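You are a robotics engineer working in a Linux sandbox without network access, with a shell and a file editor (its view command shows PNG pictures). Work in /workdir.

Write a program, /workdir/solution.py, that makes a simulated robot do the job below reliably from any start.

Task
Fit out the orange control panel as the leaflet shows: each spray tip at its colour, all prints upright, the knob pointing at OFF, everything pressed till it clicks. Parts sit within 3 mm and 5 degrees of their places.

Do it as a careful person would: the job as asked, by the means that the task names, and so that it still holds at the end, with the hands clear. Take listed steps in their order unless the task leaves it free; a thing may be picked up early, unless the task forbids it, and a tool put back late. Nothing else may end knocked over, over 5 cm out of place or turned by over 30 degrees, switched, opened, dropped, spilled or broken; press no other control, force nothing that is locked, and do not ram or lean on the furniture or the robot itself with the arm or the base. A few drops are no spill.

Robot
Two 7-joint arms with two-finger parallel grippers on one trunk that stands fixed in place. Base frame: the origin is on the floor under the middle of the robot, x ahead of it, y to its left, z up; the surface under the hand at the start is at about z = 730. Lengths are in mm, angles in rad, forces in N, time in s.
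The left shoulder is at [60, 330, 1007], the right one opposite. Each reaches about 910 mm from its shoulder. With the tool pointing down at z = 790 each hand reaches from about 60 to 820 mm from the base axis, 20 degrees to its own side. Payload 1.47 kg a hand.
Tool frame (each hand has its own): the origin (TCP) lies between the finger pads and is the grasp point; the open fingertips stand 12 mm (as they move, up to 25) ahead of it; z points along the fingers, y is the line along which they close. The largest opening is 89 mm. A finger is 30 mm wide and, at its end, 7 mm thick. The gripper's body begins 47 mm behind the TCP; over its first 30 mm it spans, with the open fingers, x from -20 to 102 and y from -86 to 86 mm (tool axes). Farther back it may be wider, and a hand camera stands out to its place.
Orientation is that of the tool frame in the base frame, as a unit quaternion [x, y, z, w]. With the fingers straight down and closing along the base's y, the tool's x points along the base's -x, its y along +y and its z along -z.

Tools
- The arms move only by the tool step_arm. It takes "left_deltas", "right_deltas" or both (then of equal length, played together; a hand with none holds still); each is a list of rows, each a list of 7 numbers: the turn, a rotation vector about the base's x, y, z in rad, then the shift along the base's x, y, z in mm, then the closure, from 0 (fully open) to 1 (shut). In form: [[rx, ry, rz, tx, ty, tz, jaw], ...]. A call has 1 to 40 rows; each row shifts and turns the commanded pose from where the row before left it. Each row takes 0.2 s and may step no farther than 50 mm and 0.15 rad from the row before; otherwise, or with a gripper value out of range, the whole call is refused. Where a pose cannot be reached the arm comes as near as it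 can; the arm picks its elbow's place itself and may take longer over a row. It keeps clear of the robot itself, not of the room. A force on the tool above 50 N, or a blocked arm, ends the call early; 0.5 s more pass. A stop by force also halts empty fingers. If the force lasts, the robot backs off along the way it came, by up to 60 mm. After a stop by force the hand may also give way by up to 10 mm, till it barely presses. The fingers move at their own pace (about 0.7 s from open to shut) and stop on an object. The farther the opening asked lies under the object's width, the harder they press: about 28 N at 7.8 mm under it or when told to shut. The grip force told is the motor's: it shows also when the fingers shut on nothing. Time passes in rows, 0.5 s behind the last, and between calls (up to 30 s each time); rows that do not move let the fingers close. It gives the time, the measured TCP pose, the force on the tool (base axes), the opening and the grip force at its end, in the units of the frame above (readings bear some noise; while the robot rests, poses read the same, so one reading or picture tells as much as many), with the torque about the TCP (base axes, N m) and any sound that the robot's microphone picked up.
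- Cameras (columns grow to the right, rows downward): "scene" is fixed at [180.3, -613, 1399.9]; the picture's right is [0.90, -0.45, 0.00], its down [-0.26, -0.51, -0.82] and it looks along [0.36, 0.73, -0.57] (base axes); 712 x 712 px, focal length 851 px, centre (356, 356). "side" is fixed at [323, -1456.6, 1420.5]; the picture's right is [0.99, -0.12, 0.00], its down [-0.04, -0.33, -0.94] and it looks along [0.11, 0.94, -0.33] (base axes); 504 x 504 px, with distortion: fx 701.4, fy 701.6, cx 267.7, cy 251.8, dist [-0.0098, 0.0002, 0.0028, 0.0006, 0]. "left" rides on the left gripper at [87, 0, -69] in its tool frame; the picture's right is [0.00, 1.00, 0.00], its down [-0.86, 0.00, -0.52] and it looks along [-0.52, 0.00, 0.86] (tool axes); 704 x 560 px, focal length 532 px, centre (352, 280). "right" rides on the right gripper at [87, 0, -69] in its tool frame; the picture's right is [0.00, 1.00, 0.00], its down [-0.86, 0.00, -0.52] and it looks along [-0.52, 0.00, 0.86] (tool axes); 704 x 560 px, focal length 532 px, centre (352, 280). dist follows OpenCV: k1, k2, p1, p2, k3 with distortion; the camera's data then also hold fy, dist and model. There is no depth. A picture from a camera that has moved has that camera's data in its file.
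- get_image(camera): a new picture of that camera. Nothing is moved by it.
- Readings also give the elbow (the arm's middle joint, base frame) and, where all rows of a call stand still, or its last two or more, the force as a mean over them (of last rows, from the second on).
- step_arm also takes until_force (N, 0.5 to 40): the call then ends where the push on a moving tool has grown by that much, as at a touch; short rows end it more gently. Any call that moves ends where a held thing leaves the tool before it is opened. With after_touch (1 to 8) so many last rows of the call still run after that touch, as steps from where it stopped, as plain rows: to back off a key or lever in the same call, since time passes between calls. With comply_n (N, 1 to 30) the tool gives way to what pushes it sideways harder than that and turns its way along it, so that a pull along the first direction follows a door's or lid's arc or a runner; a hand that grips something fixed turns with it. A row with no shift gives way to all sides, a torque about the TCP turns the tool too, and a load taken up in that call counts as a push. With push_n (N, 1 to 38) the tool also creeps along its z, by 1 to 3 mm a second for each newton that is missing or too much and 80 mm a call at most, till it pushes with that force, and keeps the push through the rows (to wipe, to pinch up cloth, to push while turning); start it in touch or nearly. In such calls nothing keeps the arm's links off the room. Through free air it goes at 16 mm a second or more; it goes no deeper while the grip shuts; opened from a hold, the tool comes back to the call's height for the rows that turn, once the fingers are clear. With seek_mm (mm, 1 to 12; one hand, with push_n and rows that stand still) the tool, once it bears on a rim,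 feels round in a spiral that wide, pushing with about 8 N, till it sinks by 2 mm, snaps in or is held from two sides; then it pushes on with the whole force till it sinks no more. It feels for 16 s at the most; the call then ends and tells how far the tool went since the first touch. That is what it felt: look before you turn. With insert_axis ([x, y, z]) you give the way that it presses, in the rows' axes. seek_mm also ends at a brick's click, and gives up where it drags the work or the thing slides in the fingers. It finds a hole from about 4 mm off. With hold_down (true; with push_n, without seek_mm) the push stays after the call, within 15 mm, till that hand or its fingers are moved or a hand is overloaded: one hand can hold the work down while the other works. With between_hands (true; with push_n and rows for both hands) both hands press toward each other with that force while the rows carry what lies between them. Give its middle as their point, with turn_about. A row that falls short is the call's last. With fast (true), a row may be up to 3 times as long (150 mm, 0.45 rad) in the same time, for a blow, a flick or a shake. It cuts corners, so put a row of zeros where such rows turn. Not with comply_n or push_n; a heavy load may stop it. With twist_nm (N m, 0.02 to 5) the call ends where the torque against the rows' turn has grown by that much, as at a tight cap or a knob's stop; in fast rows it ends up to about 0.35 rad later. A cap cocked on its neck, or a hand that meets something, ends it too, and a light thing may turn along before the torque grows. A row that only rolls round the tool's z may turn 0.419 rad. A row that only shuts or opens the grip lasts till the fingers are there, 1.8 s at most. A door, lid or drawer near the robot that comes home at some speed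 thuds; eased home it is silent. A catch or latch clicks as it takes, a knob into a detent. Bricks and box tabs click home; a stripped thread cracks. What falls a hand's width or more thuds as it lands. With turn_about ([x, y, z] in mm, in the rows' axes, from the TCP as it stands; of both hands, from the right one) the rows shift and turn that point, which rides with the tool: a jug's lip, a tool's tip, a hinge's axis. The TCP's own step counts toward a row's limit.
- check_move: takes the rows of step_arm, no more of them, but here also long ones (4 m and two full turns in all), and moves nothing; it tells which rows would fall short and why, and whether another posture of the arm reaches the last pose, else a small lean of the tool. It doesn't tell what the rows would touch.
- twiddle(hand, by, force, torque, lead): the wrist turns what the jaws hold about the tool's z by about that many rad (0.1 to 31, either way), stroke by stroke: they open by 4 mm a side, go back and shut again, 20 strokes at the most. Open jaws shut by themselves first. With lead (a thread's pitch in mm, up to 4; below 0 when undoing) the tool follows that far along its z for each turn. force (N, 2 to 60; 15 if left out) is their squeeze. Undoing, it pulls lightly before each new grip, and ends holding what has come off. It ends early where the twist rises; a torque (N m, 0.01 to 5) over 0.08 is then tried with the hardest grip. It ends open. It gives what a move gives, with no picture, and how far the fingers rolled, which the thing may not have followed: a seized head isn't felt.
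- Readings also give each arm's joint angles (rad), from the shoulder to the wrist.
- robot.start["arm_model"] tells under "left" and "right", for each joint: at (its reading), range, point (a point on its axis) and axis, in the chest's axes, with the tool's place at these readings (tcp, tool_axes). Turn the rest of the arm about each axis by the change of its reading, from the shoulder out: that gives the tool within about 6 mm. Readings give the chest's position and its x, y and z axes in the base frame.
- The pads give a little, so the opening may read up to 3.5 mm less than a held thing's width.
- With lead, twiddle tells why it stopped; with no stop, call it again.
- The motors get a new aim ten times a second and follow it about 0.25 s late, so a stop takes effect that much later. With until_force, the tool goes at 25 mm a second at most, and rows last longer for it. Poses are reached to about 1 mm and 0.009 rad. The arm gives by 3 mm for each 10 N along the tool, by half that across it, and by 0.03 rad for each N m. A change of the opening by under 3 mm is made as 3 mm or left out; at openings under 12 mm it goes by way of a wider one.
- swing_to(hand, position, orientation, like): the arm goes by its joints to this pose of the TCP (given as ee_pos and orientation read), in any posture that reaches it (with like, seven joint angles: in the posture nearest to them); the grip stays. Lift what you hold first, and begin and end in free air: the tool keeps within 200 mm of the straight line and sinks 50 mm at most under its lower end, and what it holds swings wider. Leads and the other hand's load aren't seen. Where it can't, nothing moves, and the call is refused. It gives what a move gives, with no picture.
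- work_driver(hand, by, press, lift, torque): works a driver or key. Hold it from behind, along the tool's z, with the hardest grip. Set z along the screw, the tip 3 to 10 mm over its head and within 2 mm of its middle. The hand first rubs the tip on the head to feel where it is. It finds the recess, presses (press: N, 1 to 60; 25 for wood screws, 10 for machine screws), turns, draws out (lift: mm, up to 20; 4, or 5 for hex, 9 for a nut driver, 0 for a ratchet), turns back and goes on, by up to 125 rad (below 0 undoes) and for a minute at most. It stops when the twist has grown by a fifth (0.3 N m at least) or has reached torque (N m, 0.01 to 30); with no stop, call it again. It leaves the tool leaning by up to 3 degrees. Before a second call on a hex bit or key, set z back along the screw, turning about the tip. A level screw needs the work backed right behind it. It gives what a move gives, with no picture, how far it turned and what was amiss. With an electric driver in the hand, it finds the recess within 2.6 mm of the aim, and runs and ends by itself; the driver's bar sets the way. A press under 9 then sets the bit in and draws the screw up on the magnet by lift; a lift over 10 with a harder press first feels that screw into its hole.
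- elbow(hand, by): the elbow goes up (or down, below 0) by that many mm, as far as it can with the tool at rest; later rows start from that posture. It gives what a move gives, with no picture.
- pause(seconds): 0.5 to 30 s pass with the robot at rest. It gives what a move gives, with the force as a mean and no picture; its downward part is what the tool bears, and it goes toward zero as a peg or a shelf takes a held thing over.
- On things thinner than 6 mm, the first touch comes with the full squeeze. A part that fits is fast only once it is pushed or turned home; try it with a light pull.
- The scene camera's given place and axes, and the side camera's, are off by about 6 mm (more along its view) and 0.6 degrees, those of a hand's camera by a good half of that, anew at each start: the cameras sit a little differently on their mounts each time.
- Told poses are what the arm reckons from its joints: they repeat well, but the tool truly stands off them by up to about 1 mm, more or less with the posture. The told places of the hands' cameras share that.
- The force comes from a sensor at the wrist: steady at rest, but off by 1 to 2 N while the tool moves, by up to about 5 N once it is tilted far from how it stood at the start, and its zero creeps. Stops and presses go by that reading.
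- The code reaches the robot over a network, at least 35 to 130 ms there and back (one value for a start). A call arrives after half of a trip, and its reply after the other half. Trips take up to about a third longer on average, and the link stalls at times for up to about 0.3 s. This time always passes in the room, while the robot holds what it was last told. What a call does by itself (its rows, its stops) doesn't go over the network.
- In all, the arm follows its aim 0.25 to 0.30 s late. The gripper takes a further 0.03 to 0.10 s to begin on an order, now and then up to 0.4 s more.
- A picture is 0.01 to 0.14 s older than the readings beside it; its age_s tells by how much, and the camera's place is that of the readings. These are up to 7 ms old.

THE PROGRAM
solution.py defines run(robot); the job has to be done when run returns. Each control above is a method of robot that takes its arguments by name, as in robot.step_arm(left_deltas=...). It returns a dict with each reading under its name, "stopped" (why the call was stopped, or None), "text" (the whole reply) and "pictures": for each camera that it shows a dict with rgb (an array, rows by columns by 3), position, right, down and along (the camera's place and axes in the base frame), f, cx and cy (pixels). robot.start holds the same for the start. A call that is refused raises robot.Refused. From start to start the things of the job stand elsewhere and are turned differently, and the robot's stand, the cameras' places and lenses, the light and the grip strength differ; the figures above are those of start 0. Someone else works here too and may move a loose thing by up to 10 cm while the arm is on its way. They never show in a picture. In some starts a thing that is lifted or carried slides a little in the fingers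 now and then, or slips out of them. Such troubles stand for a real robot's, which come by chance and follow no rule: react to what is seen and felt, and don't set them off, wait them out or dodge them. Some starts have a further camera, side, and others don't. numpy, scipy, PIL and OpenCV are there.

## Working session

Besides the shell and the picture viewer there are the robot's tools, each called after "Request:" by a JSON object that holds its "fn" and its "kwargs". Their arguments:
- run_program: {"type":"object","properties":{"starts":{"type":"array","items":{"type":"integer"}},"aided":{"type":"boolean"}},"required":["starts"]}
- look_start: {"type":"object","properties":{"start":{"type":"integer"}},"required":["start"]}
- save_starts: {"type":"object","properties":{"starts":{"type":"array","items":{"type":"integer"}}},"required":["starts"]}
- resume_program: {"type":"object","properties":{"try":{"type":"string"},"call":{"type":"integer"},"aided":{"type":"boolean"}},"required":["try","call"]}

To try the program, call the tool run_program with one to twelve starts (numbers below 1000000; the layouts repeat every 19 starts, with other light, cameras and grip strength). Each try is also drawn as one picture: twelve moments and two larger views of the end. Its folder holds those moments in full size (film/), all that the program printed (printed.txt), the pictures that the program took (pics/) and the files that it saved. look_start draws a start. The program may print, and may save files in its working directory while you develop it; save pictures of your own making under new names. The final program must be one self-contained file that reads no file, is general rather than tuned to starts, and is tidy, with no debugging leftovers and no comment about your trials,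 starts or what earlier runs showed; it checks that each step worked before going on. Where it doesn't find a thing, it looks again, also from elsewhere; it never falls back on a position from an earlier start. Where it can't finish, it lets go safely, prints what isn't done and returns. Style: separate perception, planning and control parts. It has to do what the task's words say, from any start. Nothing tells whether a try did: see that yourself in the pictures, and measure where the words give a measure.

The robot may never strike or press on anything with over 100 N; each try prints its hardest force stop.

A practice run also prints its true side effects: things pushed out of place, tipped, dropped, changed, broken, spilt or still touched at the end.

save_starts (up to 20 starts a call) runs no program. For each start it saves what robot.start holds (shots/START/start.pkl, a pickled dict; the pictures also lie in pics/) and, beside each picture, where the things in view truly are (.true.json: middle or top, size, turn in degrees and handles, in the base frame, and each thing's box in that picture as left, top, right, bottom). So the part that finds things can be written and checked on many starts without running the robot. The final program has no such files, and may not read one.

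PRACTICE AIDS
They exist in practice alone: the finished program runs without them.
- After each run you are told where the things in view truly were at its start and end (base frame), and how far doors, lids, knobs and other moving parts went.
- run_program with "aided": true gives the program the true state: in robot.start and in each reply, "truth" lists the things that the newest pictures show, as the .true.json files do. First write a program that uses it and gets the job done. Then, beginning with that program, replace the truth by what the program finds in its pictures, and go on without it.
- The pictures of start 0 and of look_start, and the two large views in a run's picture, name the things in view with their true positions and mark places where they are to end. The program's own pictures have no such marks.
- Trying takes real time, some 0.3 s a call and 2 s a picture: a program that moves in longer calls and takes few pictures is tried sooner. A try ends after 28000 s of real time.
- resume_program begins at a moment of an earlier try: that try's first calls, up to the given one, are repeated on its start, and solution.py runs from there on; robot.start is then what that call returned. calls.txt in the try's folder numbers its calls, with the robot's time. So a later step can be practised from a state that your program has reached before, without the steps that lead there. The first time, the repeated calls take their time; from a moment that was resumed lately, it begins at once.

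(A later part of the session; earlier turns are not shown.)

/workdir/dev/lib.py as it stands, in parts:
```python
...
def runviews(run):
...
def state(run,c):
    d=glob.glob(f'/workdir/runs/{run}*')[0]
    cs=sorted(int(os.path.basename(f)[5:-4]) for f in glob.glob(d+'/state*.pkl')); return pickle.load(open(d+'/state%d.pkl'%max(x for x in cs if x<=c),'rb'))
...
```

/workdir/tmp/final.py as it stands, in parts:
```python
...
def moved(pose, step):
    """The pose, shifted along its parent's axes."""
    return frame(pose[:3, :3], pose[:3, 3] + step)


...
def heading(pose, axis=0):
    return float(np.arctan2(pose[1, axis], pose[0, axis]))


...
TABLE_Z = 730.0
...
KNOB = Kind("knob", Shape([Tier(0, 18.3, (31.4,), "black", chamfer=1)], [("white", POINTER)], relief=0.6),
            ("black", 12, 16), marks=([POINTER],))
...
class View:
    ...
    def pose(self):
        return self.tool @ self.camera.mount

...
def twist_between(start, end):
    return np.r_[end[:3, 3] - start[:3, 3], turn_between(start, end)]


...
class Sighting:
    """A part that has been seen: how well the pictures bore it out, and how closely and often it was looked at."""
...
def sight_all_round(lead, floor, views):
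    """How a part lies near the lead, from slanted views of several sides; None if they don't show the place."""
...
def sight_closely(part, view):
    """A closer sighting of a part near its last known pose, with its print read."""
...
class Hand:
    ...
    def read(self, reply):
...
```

Request:
{"fn": "resume_program", "kwargs": {"try": "036_start86", "call": 617}}

```text
start 86: the program ran to its end; ended at 4363 s after 1856 calls; force stops 0; side effects: cp knob on the floor; picture: runs/043_start86/film.png
truly, at the start (base frame, mm): control panel middle [590.0, 143.0, 753.0], turned -85.0 degrees; grommet middle [397.0, 206.0, 737.0], turned 129.0 degrees; red spray tip middle [629.0, -85.0, 750.0], turned -90.0 degrees; grommet middle [733.0, 267.0, 737.0], turned 121.0 degrees; yellow spray tip middle [466.0, 64.0, 741.0], turned 39.0 degrees; grommet middle [452.0, 123.0, 737.0], turned 60.0 degrees; green spray tip middle [747.0, -124.0, 741.0], turned -16.0 degrees; grommet middle [671.0, 383.0, 737.0], turned -170.0 degrees; white spray tip middle [515.0, -52.0, 741.0], turned -169.0 degrees; grommet middle [581.0, 451.0, 737.0], turned 53.0 degrees; black spray tip middle [685.0, -157.0, 741.0], turned 11.0 degrees; pressure gauge middle [427.0, -127.0, 743.0], turned 161.0 degrees; hour meter middle [464.0, 217.0, 742.0], turned -65.0 degrees; blue indicator middle [698.0, 429.0, 741.0], turned 10.0 degrees; rocker unit middle [495.0, 416.0, 744.0], turned -170.0 degrees; soap knob middle [416.0, -16.0, 739.0], turned -68.0 degrees
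truly, at the end (base frame, mm): control panel middle [596.0, 144.0, 753.0], turned -86.0 degrees; grommet middle [636.0, 147.0, 765.0], turned 88.0 degrees; red spray tip middle [629.0, -85.0, 750.0], turned -90.0 degrees; grommet middle [632.0, 199.0, 765.0], turned 96.0 degrees; yellow spray tip middle [466.0, 64.0, 741.0], turned 39.0 degrees; grommet middle [628.0, 250.0, 765.0], turned -116.0 degrees; green spray tip middle [747.0, -124.0, 741.0], turned -16.0 degrees; grommet middle [640.0, 95.0, 765.0], turned -150.0 degrees; white spray tip middle [515.0, -52.0, 741.0], turned -169.0 degrees; grommet middle [644.0, 43.0, 765.0], turned -168.0 degrees; black spray tip middle [685.0, -157.0, 741.0], turned 11.0 degrees; pressure gauge middle [554.0, 243.0, 762.0], turned -86.0 degrees; hour meter middle [559.0, 177.0, 761.0], turned -86.0 degrees; blue indicator middle [563.0, 125.0, 766.0], turned -99.0 degrees; rocker unit middle [567.0, 83.0, 763.0], turned -85.0 degrees; soap knob middle [-255.0, -497.0, 9.0], turned -162.0 degrees
Setback: the knob slipped out of the fingers.
Setback: the knob isn't where it was.
Setback: the knob slipped out of the fingers.
Setback: the knob slipped out of the fingers.
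Setback: no part can be brought to the knob at (110, -34) on the panel.
Setback: no part can be brought to the knob at (110, -34) on the panel.
Setback: no part can be brought to the knob at (110, -34) on the panel.
Setback: no part can be brought to the knob at (110, -34) on the panel.
Setback: no part can be brought to the knob at (110, -34) on the panel.
Setback: no part can be brought to the knob at (110, -34) on the panel.
Setback: no part can be brought to the knob at (110, -34) on the panel.
Setback: no part can be brought to the knob at (110, -34) on the panel.
Setback: no part can be brought to the knob at (110, -34) on the panel.
Setback: no part can be brought to the knob at (110, -34) on the panel.
Setback: no part can be brought to the knob at (110, -34) on the panel.
Not done: the knob at (110, -34) on the panel; the red tip at (-104, 40) on the panel; the yellow tip at (-52, 40) on the panel; the green tip at (0, 40) on the panel; the white tip at (52, 40) on the panel; the black tip at (104, 40) on the panel.
```

```bash
cd /workdir; grep "==\|inspect\|DROP\|CHECK\|SETBACK\|seen\|Trace" runs/043_start86/notes.txt | cut -c1-130 | awk '{ if ($2=="seen") printf "s%s ", $3; else print }'
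```

```text
617 == knob [415.8 -15.6 730.4] up0 [('left', 0, (1.1))]
s0.40 s0.42 637 CHECK 0.69 1.00
638 DROP [395.5 289.5 890.3]
639 SETBACK Setback('the knob slipped out of the fingers') 
721 inspect knob 0.61 [394.8 287.6 739.6] 5 0.60 [395.0 287.7 739.6] up0
721 == knob [394.9 287.7 730.4] up0 [('left', 0, (1.3))]
s0.58 s0.04 728 SETBACK Setback("the knob isn't where it was") 
811 inspect knob 0.66 [402.5 226.7 739.9] 5 0.56 [402.9 226.8 738.8] up0
811 == knob [402.9 226.9 729.7] up0 [('left', 0, (1.3))]
s0.63 s0.39 832 CHECK 0.50 1.00
833 DROP [458.2 265.2 863.4]
834 SETBACK Setback('the knob slipped out of the fingers') 
913 inspect knob 0.55 [481.6 323.1 745.6] 4 0.57 [482.7 323.6 745.8] up90
913 == knob [473.7 322.2 745.8] up90 [('left', 55, (2.8)), ('right', 0, (1.1))]
s0.62 s0.55 938 == knob [380.6 41.1 730.0] up0 [('right', 0, (1.1))]
s0.47 s0.33 957 CHECK 0.64 1.00
959 DROP [471.9 -49.2 878.0]
960 SETBACK Setback('the knob slipped out of the fingers') 
1042 inspect knob 0.33 [571.6 -335.6 745.6] 5 0.17 [572.6 -343.5 745.6] up90
1058 inspect knob 0.29 [544.9 -194.6 738.8] 5 0.17 [545.6 -195.0 738.3] up180
1074 inspect knob 0.20 [658.4 -262.5 739.2] 5 0.17 [655.0 -266.6 743.8] up156
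1135 SETBACK Setback('no part can be brought to the knob at (110, -34) on the panel') 
1210 inspect knob 0.11 [859.9 341.7 745.6] 20 0.12 [844.3 348.4 748.1] up98
1226 inspect knob 0.32 [571.3 -335.1 745.6] 5 0.17 [572.4 -343.0 745.7] up90
1304 inspect knob 0.39 [618.2 -384.4 745.6] 5 0.17 [622.5 -389.2 746.9] up96
1304 SETBACK Setback('no part can be brought to the knob at (110, -34) on the panel') 
1430 SETBACK Setback('no part can be brought to the knob at (110, -34) on the panel') 
1572 inspect knob 0.42 [618.3 -384.0 745.6] 5 0.17 [621.9 -388.6 747.6] up101
1572 SETBACK Setback('no part can be brought to the knob at (110, -34) on the panel') 
1698 SETBACK Setback('no part can be brought to the knob at (110, -34) on the panel') 
1824 SETBACK Setback('no part can be brought to the knob at (110, -34) on the panel') 
1950 SETBACK Setback('no part can be brought to the knob at (110, -34) on the panel') 
2076 SETBACK Setback('no part can be brought to the knob at (110, -34) on the panel') 
2155 inspect knob 0.14 [646.9 -199.3 745.7] 4 0.22 [628.7 -198.6 747.3] up146
2216 SETBACK Setback('no part can be brought to the knob at (110, -34) on the panel') 
2346 SETBACK Setback('no part can be brought to the knob at (110, -34) on the panel') 
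2472 SETBACK Setback('no part can be brought to the knob at (110, -34) on the panel') 
```

```bash
cd /workdir && cat > /tmp/d.py <<'E'
exec(open('/workdir/dev/lib.py').read())
def up(p): return round(np.degrees(np.arccos(p[2,2].clip(-1,1))))
for run,c,spot,closes in (('042_start11',848,(470,85),(852,855)),('042_start11',970,(410,61),(975,978,985,988)),('042_start15',1669,(545,26),(1673,1679,1685,1691,1697,1703,1709,1715)),('042_start15',1826,(545,26),(1830,1836,1842,1850,1855))):
    g=runviews(run); vs=[g(x) for x in g.calls if c-17<x<=c][-5:]
    lead=Sighting(KNOB,moved(KNOB.standing,(*spot,TABLE_Z)),.5)
    s=sight_all_round(lead,TABLE_Z,vs); s.is_inspected=True; print(run,c,round(s.score,2),s.middle,up(s.pose),s.pose[:3,2],s.kind is KNOB)
    for x in closes:
        v=g(max(y for y in g.calls if y<=x)); t=sight_closely(s,v); print('   ',x,round(t.score,2),up(t.pose),twist_between(s.pose,t.pose)*[1,1,1,57,57,57]); s.pose=t.pose
g=runviews('042_start11'); S=state('042_start11',1032); s=Sighting(KNOB,[p for n,p,_ in S['loose'] if n=='knob'][0],1.)
for x in (1038,1045,1052,1059,1066,1073):
    t=sight_closely(s,g(max(y for y in g.calls if y<=x))); print('   ',x,round(t.score,2),up(t.pose),twist_between(s.pose,t.pose)*[1,1,1,57,57,57]); s.pose=t.pose
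for run in ['036_start%d'%k for k in (80,81,82,83,84,85,86,87,89,90)]:
    L=open(f'runs/{run}/notes.txt').read().split('\n'); i=[k for k,l in enumerate(L) if '== knob' in l][0]; g=runviews(run); S=state(run,int(L[i].split()[0]))
    s=Sighting(KNOB,[p for n,p,_ in S['loose'] if n=='knob'][0],1.); o=[]
    for l in L[i+1:i+3]:
        if 'seen' in l:
            t=sight_closely(s,g(max(y for y in g.calls if y<=int(l.split()[0])))); o.append((l.split()[2],round(t.score,2),up(t.pose),round(float(np.degrees(heading(t.pose))),1))); s.pose=t.pose
    print(run,o)
E
python3 /tmp/d.py; python3 dev/final.py; cp solution.py tmp/final_044.py
```

```text
042_start11 848 0.61 [470.44  84.94 739.69] 179 [ 0.01 -0.01 -1.  ] True
    852 0.61 179 [ 0.23 -0.05 -0.06 -0.12 -0.17 -0.  ]
    855 0.52 179 [ 0.05  0.21  0.1   0.02 -0.16  0.  ]
042_start11 970 0.52 [410.43  61.11 738.94] 0 [ 0. -0.  1.] True
    975 0.56 0 [ 0.62  0.06 -0.13  0.09 -0.   -0.45]
    978 0.54 0 [ 0.05  0.34 -0.01  0.04 -0.01 -0.07]
    985 0.65 0 [-0.4  -0.05  0.13 -0.41  0.22  0.33]
    988 0.49 1 [-0.07 -0.11  0.25 -0.25  0.18 -0.07]
042_start15 1669 0.48 [544.06  26.78 745.66] 90 [-0.96  0.27 -0.  ] True
    1673 0.65 90 [-0.19 -1.59  0.02 -0.08 -0.28 -0.23]
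    1679 0.45 91 [ 0.16  1.81 -0.03 -0.07 -0.26  0.01]
    1685 0.55 90 [-0.12 -0.96  0.06  0.19  0.72  0.56]
    1691 0.47 90 [-0.04  0.9   0.02 -0.05 -0.18 -0.34]
    1697 0.66 89 [-0.28 -0.91 -0.16  0.22  0.75 -1.06]
    1703 0.47 90 [ 0.18  0.78  0.01 -0.07 -0.31  1.27]
    1709 0.56 89 [ 0.08 -1.29  0.08  0.08  0.31  0.02]
    1715 0.5 90 [-0.18  1.55  0.06 -0.16 -0.59 -0.18]
042_start15 1826 0.47 [544.11  26.81 746.15] 90 [-0.96  0.27 -0.  ] True
    1830 0.63 91 [-1.26 -1.18 -0.12 -0.15 -0.53  0.03]
    1836 0.47 91 [ 0.98  1.33  0.02 -0.06 -0.23 -0.31]
    1842 0.43 91 [-0.87 -0.16  0.06  0.02  0.11  0.49]
    1850 0.56 91 [ 1.34  0.24  0.01 -0.03 -0.11 -0.3 ]
    1855 0.7 90 [ 0.09 -0.22  0.    0.12  0.4  -0.44]
    1038 0.77 89 [ -14.14  -12.17    0.09    0.96    0.19 -178.67]
    1045 0.59 90 [ 0.38  0.7   0.15 -0.45  0.45 -0.39]
    1052 0.77 89 [-0.54 -0.82  0.03  0.62 -0.62  0.45]
    1059 0.62 90 [ 0.34  0.85  0.1  -0.58  0.58 -0.42]
    1066 0.76 89 [-0.32 -0.84  0.06  0.57 -0.56  0.46]
    1073 0.63 90 [ 0.78  0.78  0.08 -0.56  0.56 -0.48]
036_start80 [('0.62', 0.62, 1, 46.0), ('0.45', 0.45, 1, 45.8)]
036_start81 [('0.64', 0.64, 0, 145.8), ('0.62', 0.62, 0, 145.9)]
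036_start82 [('0.68', 0.68, 0, 16.2), ('0.56', 0.56, 1, 16.1)]
036_start83 [('0.60', 0.6, 1, 13.7), ('0.59', 0.59, 1, 13.9)]
036_start84 [('0.63', 0.63, 1, 56.9), ('0.55', 0.55, 1, 57.0)]
036_start85 [('0.60', 0.6, 1, -118.7), ('0.62', 0.62, 1, -118.3)]
036_start86 [('0.39', 0.39, 0, -67.9), ('0.37', 0.37, 1, -68.1)]
036_start87 [('0.56', 0.56, 0, 98.9), ('0.44', 0.44, 1, 99.0)]
036_start89 [('0.56', 0.56, 0, 6.3), ('0.53', 0.53, 0, 6.5)]
036_start90 [('0.59', 0.59, 1, -26.7), ('0.59', 0.59, 1, -26.6)]
LOCAL read_labels {'row'}
UNUSED run
UNUSED __str__
2669 lines
```

```bash
cd /workdir && cmp solution.py tmp/final_044.py && wc -l solution.py && python3 -c "import ast;ast.parse(open('solution.py').read());print('ok')"
```

```text
2668 solution.py
ok
```

Request:
{"fn": "run_program", "kwargs": {"starts": [115,116,117,118,119,120,121,122,123,124,125,126]}}

```text
start 115: the program ran to its end; ended at 1689 s after 1061 calls; force stops 0; side effects: none; picture: runs/044_start115/film.png
truly, at the start (base frame, mm): control panel middle [601.0, 177.0, 753.0], turned -97.0 degrees; grommet middle [631.0, 401.0, 737.0], turned -16.0 degrees; red spray tip middle [629.0, -35.0, 750.0], turned -90.0 degrees; grommet middle [801.0, 394.0, 737.0], turned 55.0 degrees; yellow spray tip middle [315.0, 46.0, 741.0], turned -83.0 degrees; grommet middle [457.0, 457.0, 737.0], turned -33.0 degrees; green spray tip middle [673.0, -35.0, 750.0], turned -90.0 degrees; grommet middle [422.0, 402.0, 737.0], turned -81.0 degrees; white spray tip middle [408.0, -35.0, 741.0], turned -135.0 degrees; grommet middle [694.0, 443.0, 737.0], turned -144.0 degrees; black spray tip middle [521.0, 2.0, 741.0], turned 173.0 degrees; pressure gauge middle [450.0, 151.0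, 743.0], turned 135.0 degrees; hour meter middle [443.0, 321.0, 742.0], turned 140.0 degrees; blue indicator middle [626.0, 447.0, 741.0], turned 179.0 degrees; rocker unit middle [576.0, 408.0, 744.0], turned -52.0 degrees; soap knob middle [405.0, 242.0, 739.0], turned -117.0 degrees
truly, at the end (base frame, mm): control panel middle [606.0, 177.0, 753.0], turned -96.0 degrees; grommet middle [651.0, 224.0, 765.0], turned -109.0 degrees; red spray tip middle [657.0, 276.0, 772.0], turned 67.0 degrees; grommet middle [634.0, 69.0, 765.0], turned -57.0 degrees; yellow spray tip middle [651.0, 224.0, 772.0], turned 175.0 degrees; grommet middle [640.0, 121.0, 765.0], turned -71.0 degrees; green spray tip middle [645.0, 172.0, 772.0], turned 71.0 degrees; grommet middle [657.0, 276.0, 765.0], turned -162.0 degrees; white spray tip middle [640.0, 121.0, 772.0], turned -111.0 degrees; grommet middle [645.0, 172.0, 765.0], turned 76.0 degrees; black spray tip middle [634.0, 69.0, 772.0], turned -91.0 degrees; pressure gauge middle [583.0, 282.0, 762.0], turned -96.0 degrees; hour meter middle [576.0, 216.0, 761.0], turned -96.0 degrees; blue indicator middle [570.0, 165.0, 766.0], turned 23.0 degrees; rocker unit middle [566.0, 123.0, 763.0], turned -97.0 degrees; soap knob middle [560.0, 71.0, 774.0], turned -97.0 degrees
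The panel is fitted out.

start 116: the program ran to its end; ended at 1556 s after 971 calls; force stops 0; side effects: none; picture: runs/044_start116/film.png
truly, at the start (base frame, mm): control panel middle [682.0, 100.0, 753.0], turned 84.0 degrees; grommet middle [705.0, 376.0, 737.0], turned -121.0 degrees; red spray tip middle [741.0, -131.0, 741.0], turned -146.0 degrees; grommet middle [328.0, 234.0, 737.0], turned 133.0 degrees; yellow spray tip middle [486.0, -27.0, 741.0], turned -179.0 degrees; grommet middle [792.0, 430.0, 737.0], turned 32.0 degrees; green spray tip middle [814.0, -126.0, 741.0], turned 29.0 degrees; grommet middle [523.0, 366.0, 737.0], turned 118.0 degrees; white spray tip middle [591.0, -85.0, 750.0], turned -90.0 degrees; grommet middle [588.0, 311.0, 737.0], turned 14.0 degrees; black spray tip middle [635.0, -85.0, 750.0], turned -90.0 degrees; pressure gauge middle [540.0, 118.0, 743.0], turned -103.0 degrees; hour meter middle [423.0, -47.0, 742.0], turned 8.0 degrees; blue indicator middle [547.0, 218.0, 741.0], turned 170.0 degrees; rocker unit middle [449.0, 165.0, 744.0], turned -64.0 degrees; soap knob middle [487.0, 35.0, 739.0], turned 18.0 degrees
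truly, at the end (base frame, mm): control panel middle [678.0, 101.0, 753.0], turned 84.0 degrees; grommet middle [643.0, 156.0, 765.0], turned -170.0 degrees; red spray tip middle [628.0, 1.0, 772.0], turned -135.0 degrees; grommet middle [633.0, 53.0, 765.0], turned -145.0 degrees; yellow spray tip middle [633.0, 53.0, 772.0], turned -82.0 degrees; grommet middle [648.0, 208.0, 765.0], turned -16.0 degrees; green spray tip middle [638.0, 105.0, 772.0], turned -174.0 degrees; grommet middle [638.0, 105.0, 765.0], turned -112.0 degrees; white spray tip middle [643.0, 156.0, 772.0], turned 24.0 degrees; grommet middle [628.0, 1.0, 765.0], turned 53.0 degrees; black spray tip middle [648.0, 208.0, 772.0], turned 111.0 degrees; pressure gauge middle [702.0, -4.0, 762.0], turned 85.0 degrees; hour meter middle [708.0, 62.0, 761.0], turned 84.0 degrees; blue indicator middle [713.0, 113.0, 766.0], turned 26.0 degrees; rocker unit middle [717.0, 155.0, 763.0], turned 84.0 degrees; soap knob middle [722.0, 207.0, 774.0], turned 85.0 degrees
The panel is fitted out.

start 117: the program ran to its end; ended at 1446 s after 955 calls; force stops 0; side effects: none; picture: runs/044_start117/film.png
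truly, at the start (base frame, mm): control panel middle [615.0, 102.0, 753.0], turned -88.0 degrees; grommet middle [727.0, 199.0, 737.0], turned 136.0 degrees; red spray tip middle [629.0, -85.0, 750.0], turned -90.0 degrees; grommet middle [384.0, -23.0, 737.0], turned 97.0 degrees; yellow spray tip middle [324.0, 59.0, 741.0], turned -132.0 degrees; grommet middle [729.0, 21.0, 737.0], turned -124.0 degrees; green spray tip middle [750.0, -119.0, 741.0], turned 69.0 degrees; grommet middle [533.0, 409.0, 737.0], turned 50.0 degrees; white spray tip middle [541.0, -85.0, 750.0], turned -90.0 degrees; grommet middle [495.0, 80.0, 737.0], turned -60.0 degrees; black spray tip middle [487.0, -124.0, 741.0], turned 111.0 degrees; pressure gauge middle [469.0, 17.0, 743.0], turned 7.0 degrees; hour meter middle [483.0, 249.0, 742.0], turned -27.0 degrees; blue indicator middle [384.0, 316.0, 741.0], turned -136.0 degrees; rocker unit middle [595.0, 305.0, 744.0], turned -87.0 degrees; soap knob middle [480.0, 183.0, 739.0], turned 97.0 degrees
truly, at the end (base frame, mm): control panel middle [620.0, 103.0, 753.0], turned -89.0 degrees; grommet middle [660.0, 104.0, 765.0], turned -41.0 degrees; red spray tip middle [659.0, 208.0, 772.0], turned -45.0 degrees; grommet middle [659.0, 208.0, 765.0], turned -53.0 degrees; yellow spray tip middle [659.0, 156.0, 772.0], turned -165.0 degrees; grommet middle [661.0, 52.0, 765.0], turned 103.0 degrees; green spray tip middle [660.0, 104.0, 772.0], turned 180.0 degrees; grommet middle [661.0, 0.0, 765.0], turned -157.0 degrees; white spray tip middle [661.0, 52.0, 772.0], turned 2.0 degrees; grommet middle [659.0, 156.0, 765.0], turned -78.0 degrees; black spray tip middle [661.0, 0.0, 772.0], turned -74.0 degrees; pressure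 gauge middle [585.0, 205.0, 762.0], turned -87.0 degrees; hour meter middle [586.0, 139.0, 761.0], turned -89.0 degrees; blue indicator middle [586.0, 87.0, 766.0], turned 164.0 degrees; rocker unit middle [587.0, 45.0, 763.0], turned -89.0 degrees; soap knob middle [587.0, -7.0, 774.0], turned -89.0 degrees
The panel is fitted out.

start 118: the program ran to its end; ended at 1513 s after 975 calls; force stops 0; side effects: none; picture: runs/044_start118/film.png
truly, at the start (base frame, mm): control panel middle [670.0, 165.0, 753.0], turned -90.0 degrees; grommet middle [363.0, 358.0, 737.0], turned 42.0 degrees; red spray tip middle [679.0, -35.0, 750.0], turned -90.0 degrees; grommet middle [469.0, 127.0, 737.0], turned 46.0 degrees; yellow spray tip middle [547.0, 28.0, 741.0], turned 90.0 degrees; grommet middle [695.0, 394.0, 737.0], turned 38.0 degrees; green spray tip middle [771.0, 122.0, 741.0], turned 165.0 degrees; grommet middle [780.0, 289.0, 737.0], turned -113.0 degrees; white spray tip middle [491.0, -117.0, 741.0], turned 171.0 degrees; grommet middle [605.0, 442.0, 737.0], turned 129.0 degrees; black spray tip middle [635.0, -35.0, 750.0], turned -90.0 degrees; pressure gauge middle [447.0, 278.0, 743.0], turned -86.0 degrees; hour meter middle [535.0, 114.0, 742.0], turned -46.0 degrees; blue indicator middle [518.0, 303.0, 741.0], turned 113.0 degrees; rocker unit middle [781.0, 228.0, 744.0], turned 143.0 degrees; soap knob middle [437.0, 54.0, 739.0], turned 46.0 degrees
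truly, at the end (base frame, mm): control panel middle [667.0, 165.0, 753.0], turned -90.0 degrees; grommet middle [707.0, 165.0, 765.0], turned 14.0 degrees; red spray tip middle [708.0, 269.0, 772.0], turned 164.0 degrees; grommet middle [708.0, 269.0, 765.0], turned -131.0 degrees; yellow spray tip middle [708.0, 217.0, 772.0], turned -164.0 degrees; grommet middle [708.0, 217.0, 765.0], turned -112.0 degrees; green spray tip middle [707.0, 165.0, 772.0], turned -169.0 degrees; grommet middle [707.0, 113.0, 765.0], turned 158.0 degrees; white spray tip middle [707.0, 113.0, 772.0], turned -179.0 degrees; grommet middle [707.0, 61.0, 765.0], turned -80.0 degrees; black spray tip middle [706.0, 61.0, 772.0], turned -168.0 degrees; pressure gauge middle [634.0, 268.0, 762.0], turned -91.0 degrees; hour meter middle [634.0, 202.0, 761.0], turned -90.0 degrees; blue indicator middle [633.0, 150.0, 766.0], turned 123.0 degrees; rocker unit middle [633.0, 108.0, 763.0], turned -91.0 degrees; soap knob middle [632.0, 56.0, 774.0], turned -90.0 degrees
The panel is fitted out.

start 119: the program ran to its end; ended at 1524 s after 951 calls; force stops 0; side effects: none; picture: runs/044_start119/film.png
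truly, at the start (base frame, mm): control panel middle [728.0, 113.0, 753.0], turned -87.0 degrees; grommet middle [747.0, 337.0, 737.0], turned 72.0 degrees; red spray tip middle [679.0, -85.0, 750.0], turned -90.0 degrees; grommet middle [486.0, 374.0, 737.0], turned -165.0 degrees; yellow spray tip middle [379.0, -83.0, 741.0], turned 167.0 degrees; grommet middle [782.0, 384.0, 737.0], turned 178.0 degrees; green spray tip middle [772.0, -110.0, 741.0], turned 113.0 degrees; grommet middle [644.0, 392.0, 737.0], turned 25.0 degrees; white spray tip middle [588.0, -49.0, 741.0], turned -81.0 degrees; grommet middle [477.0, 131.0, 737.0], turned 72.0 degrees; black spray tip middle [635.0, -85.0, 750.0], turned -90.0 degrees; pressure gauge middle [595.0, 302.0, 743.0], turned 116.0 degrees; hour meter middle [578.0, 30.0, 742.0], turned 36.0 degrees; blue indicator middle [433.0, 329.0, 741.0], turned 77.0 degrees; rocker unit middle [471.0, -28.0, 744.0], turned 14.0 degrees; soap knob middle [587.0, 218.0, 739.0], turned 146.0 degrees
truly, at the end (base frame, mm): control panel middle [723.0, 117.0, 753.0], turned -90.0 degrees; grommet middle [764.0, 168.0, 765.0], turned -49.0 degrees; red spray tip middle [764.0, 220.0, 772.0], turned -121.0 degrees; grommet middle [763.0, 116.0, 765.0], turned 93.0 degrees; yellow spray tip middle [764.0, 168.0, 772.0], turned 179.0 degrees; grommet middle [763.0, 12.0, 765.0], turned 59.0 degrees; green spray tip middle [763.0, 117.0, 772.0], turned 147.0 degrees; grommet middle [763.0, 64.0, 765.0], turned 173.0 degrees; white spray tip middle [763.0, 64.0, 772.0], turned -179.0 degrees; grommet middle [764.0, 220.0, 765.0], turned 5.0 degrees; black spray tip middle [763.0, 13.0, 772.0], turned -93.0 degrees; pressure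 gauge middle [690.0, 219.0, 762.0], turned -92.0 degrees; hour meter middle [689.0, 153.0, 761.0], turned -90.0 degrees; blue indicator middle [689.0, 101.0, 766.0], turned 75.0 degrees; rocker unit middle [689.0, 59.0, 763.0], turned -91.0 degrees; soap knob middle [689.0, 7.0, 774.0], turned -90.0 degrees
The panel is fitted out.

start 120: the program ran to its end; ended at 1890 s after 1142 calls; force stops 0; side effects: none; picture: runs/044_start120/film.png
truly, at the start (base frame, mm): control panel middle [633.0, 124.0, 753.0], turned -91.0 degrees; grommet middle [620.0, 394.0, 737.0], turned -154.0 degrees; red spray tip middle [629.0, -85.0, 750.0], turned -90.0 degrees; grommet middle [414.0, 334.0, 737.0], turned 15.0 degrees; yellow spray tip middle [483.0, -195.0, 741.0], turned 5.0 degrees; grommet middle [526.0, 366.0, 737.0], turned -111.0 degrees; green spray tip middle [744.0, -81.0, 741.0], turned -179.0 degrees; grommet middle [517.0, 440.0, 737.0], turned 123.0 degrees; white spray tip middle [422.0, -93.0, 741.0], turned -149.0 degrees; grommet middle [386.0, 251.0, 737.0], turned -62.0 degrees; black spray tip middle [592.0, -120.0, 741.0], turned 101.0 degrees; pressure gauge middle [495.0, 62.0, 743.0], turned 40.0 degrees; hour meter middle [477.0, -22.0, 742.0], turned -6.0 degrees; blue indicator middle [748.0, 124.0, 741.0], turned -150.0 degrees; rocker unit middle [423.0, 33.0, 744.0], turned 93.0 degrees; soap knob middle [469.0, 228.0, 739.0], turned 16.0 degrees
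truly, at the end (base frame, mm): control panel middle [631.0, 118.0, 753.0], turned -92.0 degrees; grommet middle [670.0, 65.0, 765.0], turned -50.0 degrees; red spray tip middle [674.0, 221.0, 772.0], turned 147.0 degrees; grommet middle [674.0, 221.0, 765.0], turned -180.0 degrees; yellow spray tip middle [673.0, 169.0, 772.0], turned -107.0 degrees; grommet middle [671.0, 117.0, 765.0], turned -8.0 degrees; green spray tip middle [671.0, 117.0, 772.0], turned -169.0 degrees; grommet middle [668.0, 13.0, 765.0], turned -123.0 degrees; white spray tip middle [670.0, 65.0, 772.0], turned -121.0 degrees; grommet middle [673.0, 169.0, 765.0], turned -49.0 degrees; black spray tip middle [668.0, 13.0, 772.0], turned -63.0 degrees; pressure gauge middle [600.0, 221.0, 762.0], turned -92.0 degrees; hour meter middle [598.0, 155.0, 761.0], turned -92.0 degrees; blue indicator middle [597.0, 103.0, 766.0], turned 34.0 degrees; rocker unit middle [596.0, 61.0, 763.0], turned -91.0 degrees; soap knob middle [594.0, 9.0, 774.0], turned -91.0 degrees
Setback: the gauge isn't where it was.
The panel is fitted out.

start 121: the program ran to its end; ended at 1638 s after 1013 calls; force stops 0; side effects: none; picture: runs/044_start121/film.png
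truly, at the start (base frame, mm): control panel middle [620.0, 238.0, 753.0], turned -88.0 degrees; grommet middle [447.0, 154.0, 737.0], turned 150.0 degrees; red spray tip middle [629.0, 15.0, 750.0], turned -90.0 degrees; grommet middle [740.0, 261.0, 737.0], turned -51.0 degrees; yellow spray tip middle [366.0, 44.0, 741.0], turned -155.0 degrees; grommet middle [559.0, 439.0, 737.0], turned -60.0 degrees; green spray tip middle [756.0, 56.0, 741.0], turned 136.0 degrees; grommet middle [327.0, 333.0, 737.0], turned -165.0 degrees; white spray tip middle [501.0, -80.0, 741.0], turned -127.0 degrees; grommet middle [657.0, 541.0, 737.0], turned -103.0 degrees; black spray tip middle [585.0, 15.0, 750.0], turned -90.0 degrees; pressure gauge middle [455.0, 248.0, 743.0], turned -18.0 degrees; hour meter middle [441.0, -53.0, 742.0], turned -109.0 degrees; blue indicator middle [432.0, 489.0, 741.0], turned -60.0 degrees; rocker unit middle [732.0, 133.0, 744.0], turned 1.0 degrees; soap knob middle [384.0, 285.0, 739.0], turned 14.0 degrees
truly, at the end (base frame, mm): control panel middle [629.0, 243.0, 753.0], turned -87.0 degrees; grommet middle [664.0, 349.0, 765.0], turned 71.0 degrees; red spray tip middle [664.0, 349.0, 772.0], turned -71.0 degrees; grommet middle [669.0, 245.0, 765.0], turned 117.0 degrees; yellow spray tip middle [667.0, 297.0, 772.0], turned -147.0 degrees; grommet middle [667.0, 297.0, 765.0], turned 73.0 degrees; green spray tip middle [669.0, 245.0, 772.0], turned -159.0 degrees; grommet middle [671.0, 193.0, 765.0], turned 147.0 degrees; white spray tip middle [671.0, 193.0, 772.0], turned -165.0 degrees; grommet middle [674.0, 141.0, 765.0], turned 39.0 degrees; black spray tip middle [674.0, 141.0, 772.0], turned 75.0 degrees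; pressure gauge middle [590.0, 343.0, 762.0], turned -88.0 degrees; hour meter middle [593.0, 278.0, 761.0], turned -87.0 degrees; blue indicator middle [596.0, 226.0, 766.0], turned -43.0 degrees; rocker unit middle [598.0, 184.0, 763.0], turned -88.0 degrees; soap knob middle [600.0, 132.0, 774.0], turned -88.0 degrees
The panel is fitted out.

start 122: the program ran to its end; ended at 1637 s after 1020 calls; force stops 0; side effects: none; picture: runs/044_start122/film.png
truly, at the start (base frame, mm): control panel middle [672.0, 152.0, 753.0], turned -90.0 degrees; grommet middle [685.0, 440.0, 737.0], turned -88.0 degrees; red spray tip middle [679.0, -35.0, 750.0], turned -90.0 degrees; grommet middle [661.0, 377.0, 737.0], turned 74.0 degrees; yellow spray tip middle [471.0, -137.0, 741.0], turned 53.0 degrees; grommet middle [559.0, 298.0, 737.0], turned 48.0 degrees; green spray tip middle [835.0, -51.0, 741.0], turned 23.0 degrees; grommet middle [780.0, 294.0, 737.0], turned -53.0 degrees; white spray tip middle [514.0, 6.0, 741.0], turned -20.0 degrees; grommet middle [779.0, 405.0, 737.0], turned -7.0 degrees; black spray tip middle [635.0, -35.0, 750.0], turned -90.0 degrees; pressure gauge middle [366.0, 22.0, 743.0], turned -6.0 degrees; hour meter middle [404.0, 320.0, 742.0], turned -72.0 degrees; blue indicator middle [608.0, 492.0, 741.0], turned 57.0 degrees; rocker unit middle [783.0, 167.0, 744.0], turned 14.0 degrees; soap knob middle [535.0, 210.0, 739.0], turned 57.0 degrees
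truly, at the end (base frame, mm): control panel middle [673.0, 153.0, 753.0], turned -91.0 degrees; grommet middle [711.0, 49.0, 765.0], turned 108.0 degrees; red spray tip middle [715.0, 257.0, 772.0], turned 163.0 degrees; grommet middle [714.0, 205.0, 765.0], turned -112.0 degrees; yellow spray tip middle [714.0, 205.0, 772.0], turned -164.0 degrees; grommet middle [715.0, 257.0, 765.0], turned 154.0 degrees; green spray tip middle [713.0, 153.0, 772.0], turned 179.0 degrees; grommet middle [713.0, 153.0, 765.0], turned -173.0 degrees; white spray tip middle [712.0, 101.0, 772.0], turned -174.0 degrees; grommet middle [712.0, 101.0, 765.0], turned -143.0 degrees; black spray tip middle [711.0, 49.0, 772.0], turned -169.0 degrees; pressure gauge middle [641.0, 256.0, 762.0], turned -91.0 degrees; hour meter middle [640.0, 190.0, 761.0], turned -91.0 degrees; blue indicator middle [639.0, 138.0, 766.0], turned 73.0 degrees; rocker unit middle [638.0, 96.0, 763.0], turned -92.0 degrees; soap knob middle [637.0, 44.0, 774.0], turned -91.0 degrees
Setback: the grommet isn't where it was.
The panel is fitted out.

start 123: the program ran to its end; ended at 2028 s after 1192 calls; force stops 0; side effects: none; picture: runs/044_start123/film.png
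truly, at the start (base frame, mm): control panel middle [663.0, 129.0, 753.0], turned -86.0 degrees; grommet middle [520.0, -11.0, 737.0], turned 77.0 degrees; red spray tip middle [684.0, -117.0, 741.0], turned -73.0 degrees; grommet middle [773.0, 257.0, 737.0], turned 2.0 degrees; yellow spray tip middle [415.0, 2.0, 741.0], turned 2.0 degrees; grommet middle [533.0, 111.0, 737.0], turned 118.0 degrees; green spray tip middle [780.0, -10.0, 741.0], turned 8.0 degrees; grommet middle [687.0, 326.0, 737.0], turned 164.0 degrees; white spray tip middle [590.0, -123.0, 741.0], turned 42.0 degrees; grommet middle [530.0, 318.0, 737.0], turned -139.0 degrees; black spray tip middle [633.0, -118.0, 741.0], turned -21.0 degrees; pressure gauge middle [421.0, -67.0, 743.0], turned -53.0 degrees; hour meter middle [435.0, 69.0, 742.0], turned 123.0 degrees; blue indicator middle [377.0, 302.0, 741.0], turned -180.0 degrees; rocker unit middle [435.0, 264.0, 744.0], turned -74.0 degrees; soap knob middle [526.0, 228.0, 739.0], turned -119.0 degrees
truly, at the end (base frame, mm): control panel middle [664.0, 131.0, 753.0], turned -87.0 degrees; grommet middle [698.0, 237.0, 765.0], turned -80.0 degrees; red spray tip middle [698.0, 237.0, 772.0], turned 55.0 degrees; grommet middle [707.0, 81.0, 765.0], turned -109.0 degrees; yellow spray tip middle [701.0, 185.0, 772.0], turned 180.0 degrees; grommet middle [701.0, 185.0, 765.0], turned 31.0 degrees; green spray tip middle [704.0, 133.0, 772.0], turned 175.0 degrees; grommet middle [709.0, 29.0, 765.0], turned 4.0 degrees; white spray tip middle [707.0, 81.0, 772.0], turned 167.0 degrees; grommet middle [704.0, 133.0, 765.0], turned 90.0 degrees; black spray tip middle [709.0, 29.0, 772.0], turned -90.0 degrees; pressure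 gauge middle [624.0, 231.0, 762.0], turned -87.0 degrees; hour meter middle [628.0, 165.0, 761.0], turned -87.0 degrees; blue indicator middle [631.0, 113.0, 766.0], turned -101.0 degrees; rocker unit middle [633.0, 71.0, 763.0], turned -86.0 degrees; soap knob middle [636.0, 19.0, 774.0], turned -86.0 degrees
The panel is fitted out.

start 124: the program ran to its end; ended at 1668 s after 1067 calls; force stops 0; side effects: none; picture: runs/044_start124/film.png
truly, at the start (base frame, mm): control panel middle [590.0, 143.0, 753.0], turned -85.0 degrees; grommet middle [397.0, 206.0, 737.0], turned 129.0 degrees; red spray tip middle [629.0, -85.0, 750.0], turned -90.0 degrees; grommet middle [733.0, 267.0, 737.0], turned 121.0 degrees; yellow spray tip middle [466.0, 64.0, 741.0], turned 39.0 degrees; grommet middle [452.0, 123.0, 737.0], turned 60.0 degrees; green spray tip middle [747.0, -124.0, 741.0], turned -16.0 degrees; grommet middle [671.0, 383.0, 737.0], turned -170.0 degrees; white spray tip middle [515.0, -52.0, 741.0], turned -169.0 degrees; grommet middle [581.0, 451.0, 737.0], turned 53.0 degrees; black spray tip middle [685.0, -157.0, 741.0], turned 11.0 degrees; pressure gauge middle [427.0, -127.0, 743.0], turned 161.0 degrees; hour meter middle [464.0, 217.0, 742.0], turned -65.0 degrees; blue indicator middle [698.0, 429.0, 741.0], turned 10.0 degrees; rocker unit middle [495.0, 416.0, 744.0], turned -170.0 degrees; soap knob middle [416.0, -16.0, 739.0], turned -68.0 degrees
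truly, at the end (base frame, mm): control panel middle [584.0, 153.0, 753.0], turned -87.0 degrees; grommet middle [624.0, 155.0, 765.0], turned -122.0 degrees; red spray tip middle [618.0, 259.0, 772.0], turned 4.0 degrees; grommet middle [621.0, 207.0, 765.0], turned -20.0 degrees; yellow spray tip middle [621.0, 207.0, 772.0], turned -72.0 degrees; grommet middle [618.0, 259.0, 765.0], turned -88.0 degrees; green spray tip middle [624.0, 155.0, 772.0], turned -88.0 degrees; grommet middle [626.0, 103.0, 765.0], turned -33.0 degrees; white spray tip middle [626.0, 103.0, 772.0], turned 104.0 degrees; grommet middle [629.0, 51.0, 765.0], turned -168.0 degrees; black spray tip middle [629.0, 51.0, 772.0], turned 179.0 degrees; pressure gauge middle [544.0, 253.0, 762.0], turned -87.0 degrees; hour meter middle [548.0, 187.0, 761.0], turned -87.0 degrees; blue indicator middle [550.0, 135.0, 766.0], turned 50.0 degrees; rocker unit middle [553.0, 93.0, 763.0], turned -87.0 degrees; soap knob middle [555.0, 41.0, 774.0], turned -86.0 degrees
Setback: the grommet isn't where it was.
The panel is fitted out.

start 125: the program ran to its end; ended at 1885 s after 1149 calls; force stops 0; side effects: none; picture: runs/044_start125/film.png
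truly, at the start (base frame, mm): control panel middle [626.0, 131.0, 753.0], turned -93.0 degrees; grommet middle [457.0, 296.0, 737.0], turned 156.0 degrees; red spray tip middle [629.0, -85.0, 750.0], turned -90.0 degrees; grommet middle [742.0, 120.0, 737.0], turned -168.0 degrees; yellow spray tip middle [436.0, -146.0, 741.0], turned 24.0 degrees; grommet middle [386.0, 132.0, 737.0], turned 72.0 degrees; green spray tip middle [744.0, -127.0, 741.0], turned 133.0 degrees; grommet middle [346.0, 185.0, 737.0], turned -124.0 degrees; white spray tip middle [467.0, -10.0, 741.0], turned -172.0 degrees; grommet middle [671.0, 333.0, 737.0], turned -125.0 degrees; black spray tip middle [581.0, -54.0, 741.0], turned -23.0 degrees; pressure gauge middle [446.0, 58.0, 743.0], turned -66.0 degrees; hour meter middle [373.0, -3.0, 742.0], turned -86.0 degrees; blue indicator middle [550.0, 322.0, 741.0], turned 171.0 degrees; rocker unit middle [746.0, 42.0, 744.0], turned -112.0 degrees; soap knob middle [459.0, 143.0, 739.0], turned 99.0 degrees
truly, at the end (base frame, mm): control panel middle [625.0, 137.0, 753.0], turned -93.0 degrees; grommet middle [665.0, 135.0, 765.0], turned -40.0 degrees; red spray tip middle [670.0, 239.0, 772.0], turned -18.0 degrees; grommet middle [660.0, 31.0, 765.0], turned 52.0 degrees; yellow spray tip middle [667.0, 187.0, 772.0], turned -147.0 degrees; grommet middle [670.0, 239.0, 765.0], turned -142.0 degrees; green spray tip middle [665.0, 135.0, 772.0], turned -171.0 degrees; grommet middle [667.0, 187.0, 765.0], turned -38.0 degrees; white spray tip middle [662.0, 83.0, 772.0], turned -98.0 degrees; grommet middle [662.0, 83.0, 765.0], turned 7.0 degrees; black spray tip middle [660.0, 31.0, 772.0], turned -156.0 degrees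; pressure gauge middle [596.0, 240.0, 762.0], turned -93.0 degrees; hour meter middle [593.0, 174.0, 761.0], turned -93.0 degrees; blue indicator middle [590.0, 122.0, 766.0], turned 60.0 degrees; rocker unit middle [588.0, 81.0, 763.0], turned -93.0 degrees; soap knob middle [585.0, 29.0, 774.0], turned -93.0 degrees
Setback: the indicator slipped out of the fingers.
The panel is fitted out.

start 126: the program ran to its end; ended at 1856 s after 1157 calls; force stops 0; side effects: none; picture: runs/044_start126/film.png
truly, at the start (base frame, mm): control panel middle [636.0, 191.0, 753.0], turned -89.0 degrees; grommet middle [706.0, 492.0, 737.0], turned 127.0 degrees; red spray tip middle [679.0, -35.0, 750.0], turned -90.0 degrees; grommet middle [468.0, 152.0, 737.0], turned -115.0 degrees; yellow spray tip middle [556.0, 2.0, 741.0], turned 74.0 degrees; grommet middle [693.0, 408.0, 737.0], turned -82.0 degrees; green spray tip middle [764.0, -37.0, 742.0], turned -4.0 degrees; grommet middle [784.0, 266.0, 737.0], turned -112.0 degrees; white spray tip middle [591.0, -35.0, 750.0], turned -90.0 degrees; grommet middle [527.0, 284.0, 737.0], turned 17.0 degrees; black spray tip middle [607.0, -89.0, 741.0], turned -47.0 degrees; pressure gauge middle [445.0, -46.0, 743.0], turned 38.0 degrees; hour meter middle [440.0, 64.0, 742.0], turned 131.0 degrees; blue indicator middle [746.0, 363.0, 741.0], turned -45.0 degrees; rocker unit middle [631.0, 439.0, 744.0], turned 76.0 degrees; soap knob middle [510.0, 86.0, 739.0], turned -160.0 degrees
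truly, at the end (base frame, mm): control panel middle [639.0, 188.0, 753.0], turned -90.0 degrees; grommet middle [679.0, 85.0, 765.0], turned -83.0 degrees; red spray tip middle [678.0, 293.0, 772.0], turned -122.0 degrees; grommet middle [678.0, 293.0, 765.0], turned 165.0 degrees; yellow spray tip middle [678.0, 241.0, 772.0], turned 169.0 degrees; grommet middle [678.0, 241.0, 765.0], turned -127.0 degrees; green spray tip middle [679.0, 189.0, 772.0], turned 142.0 degrees; grommet middle [679.0, 189.0, 765.0], turned 23.0 degrees; white spray tip middle [679.0, 137.0, 772.0], turned -106.0 degrees; grommet middle [679.0, 137.0, 765.0], turned -175.0 degrees; black spray tip middle [679.0, 85.0, 772.0], turned -98.0 degrees; pressure gauge middle [604.0, 290.0, 762.0], turned -91.0 degrees; hour meter middle [604.0, 224.0, 761.0], turned -90.0 degrees; blue indicator middle [605.0, 172.0, 766.0], turned 45.0 degrees; rocker unit middle [605.0, 130.0, 763.0], turned -89.0 degrees; soap knob middle [605.0, 78.0, 774.0], turned -90.0 degrees
Setback: the grommet isn't where it was.
Setback: the grommet slipped out of the fingers.
The panel is fitted out.
```

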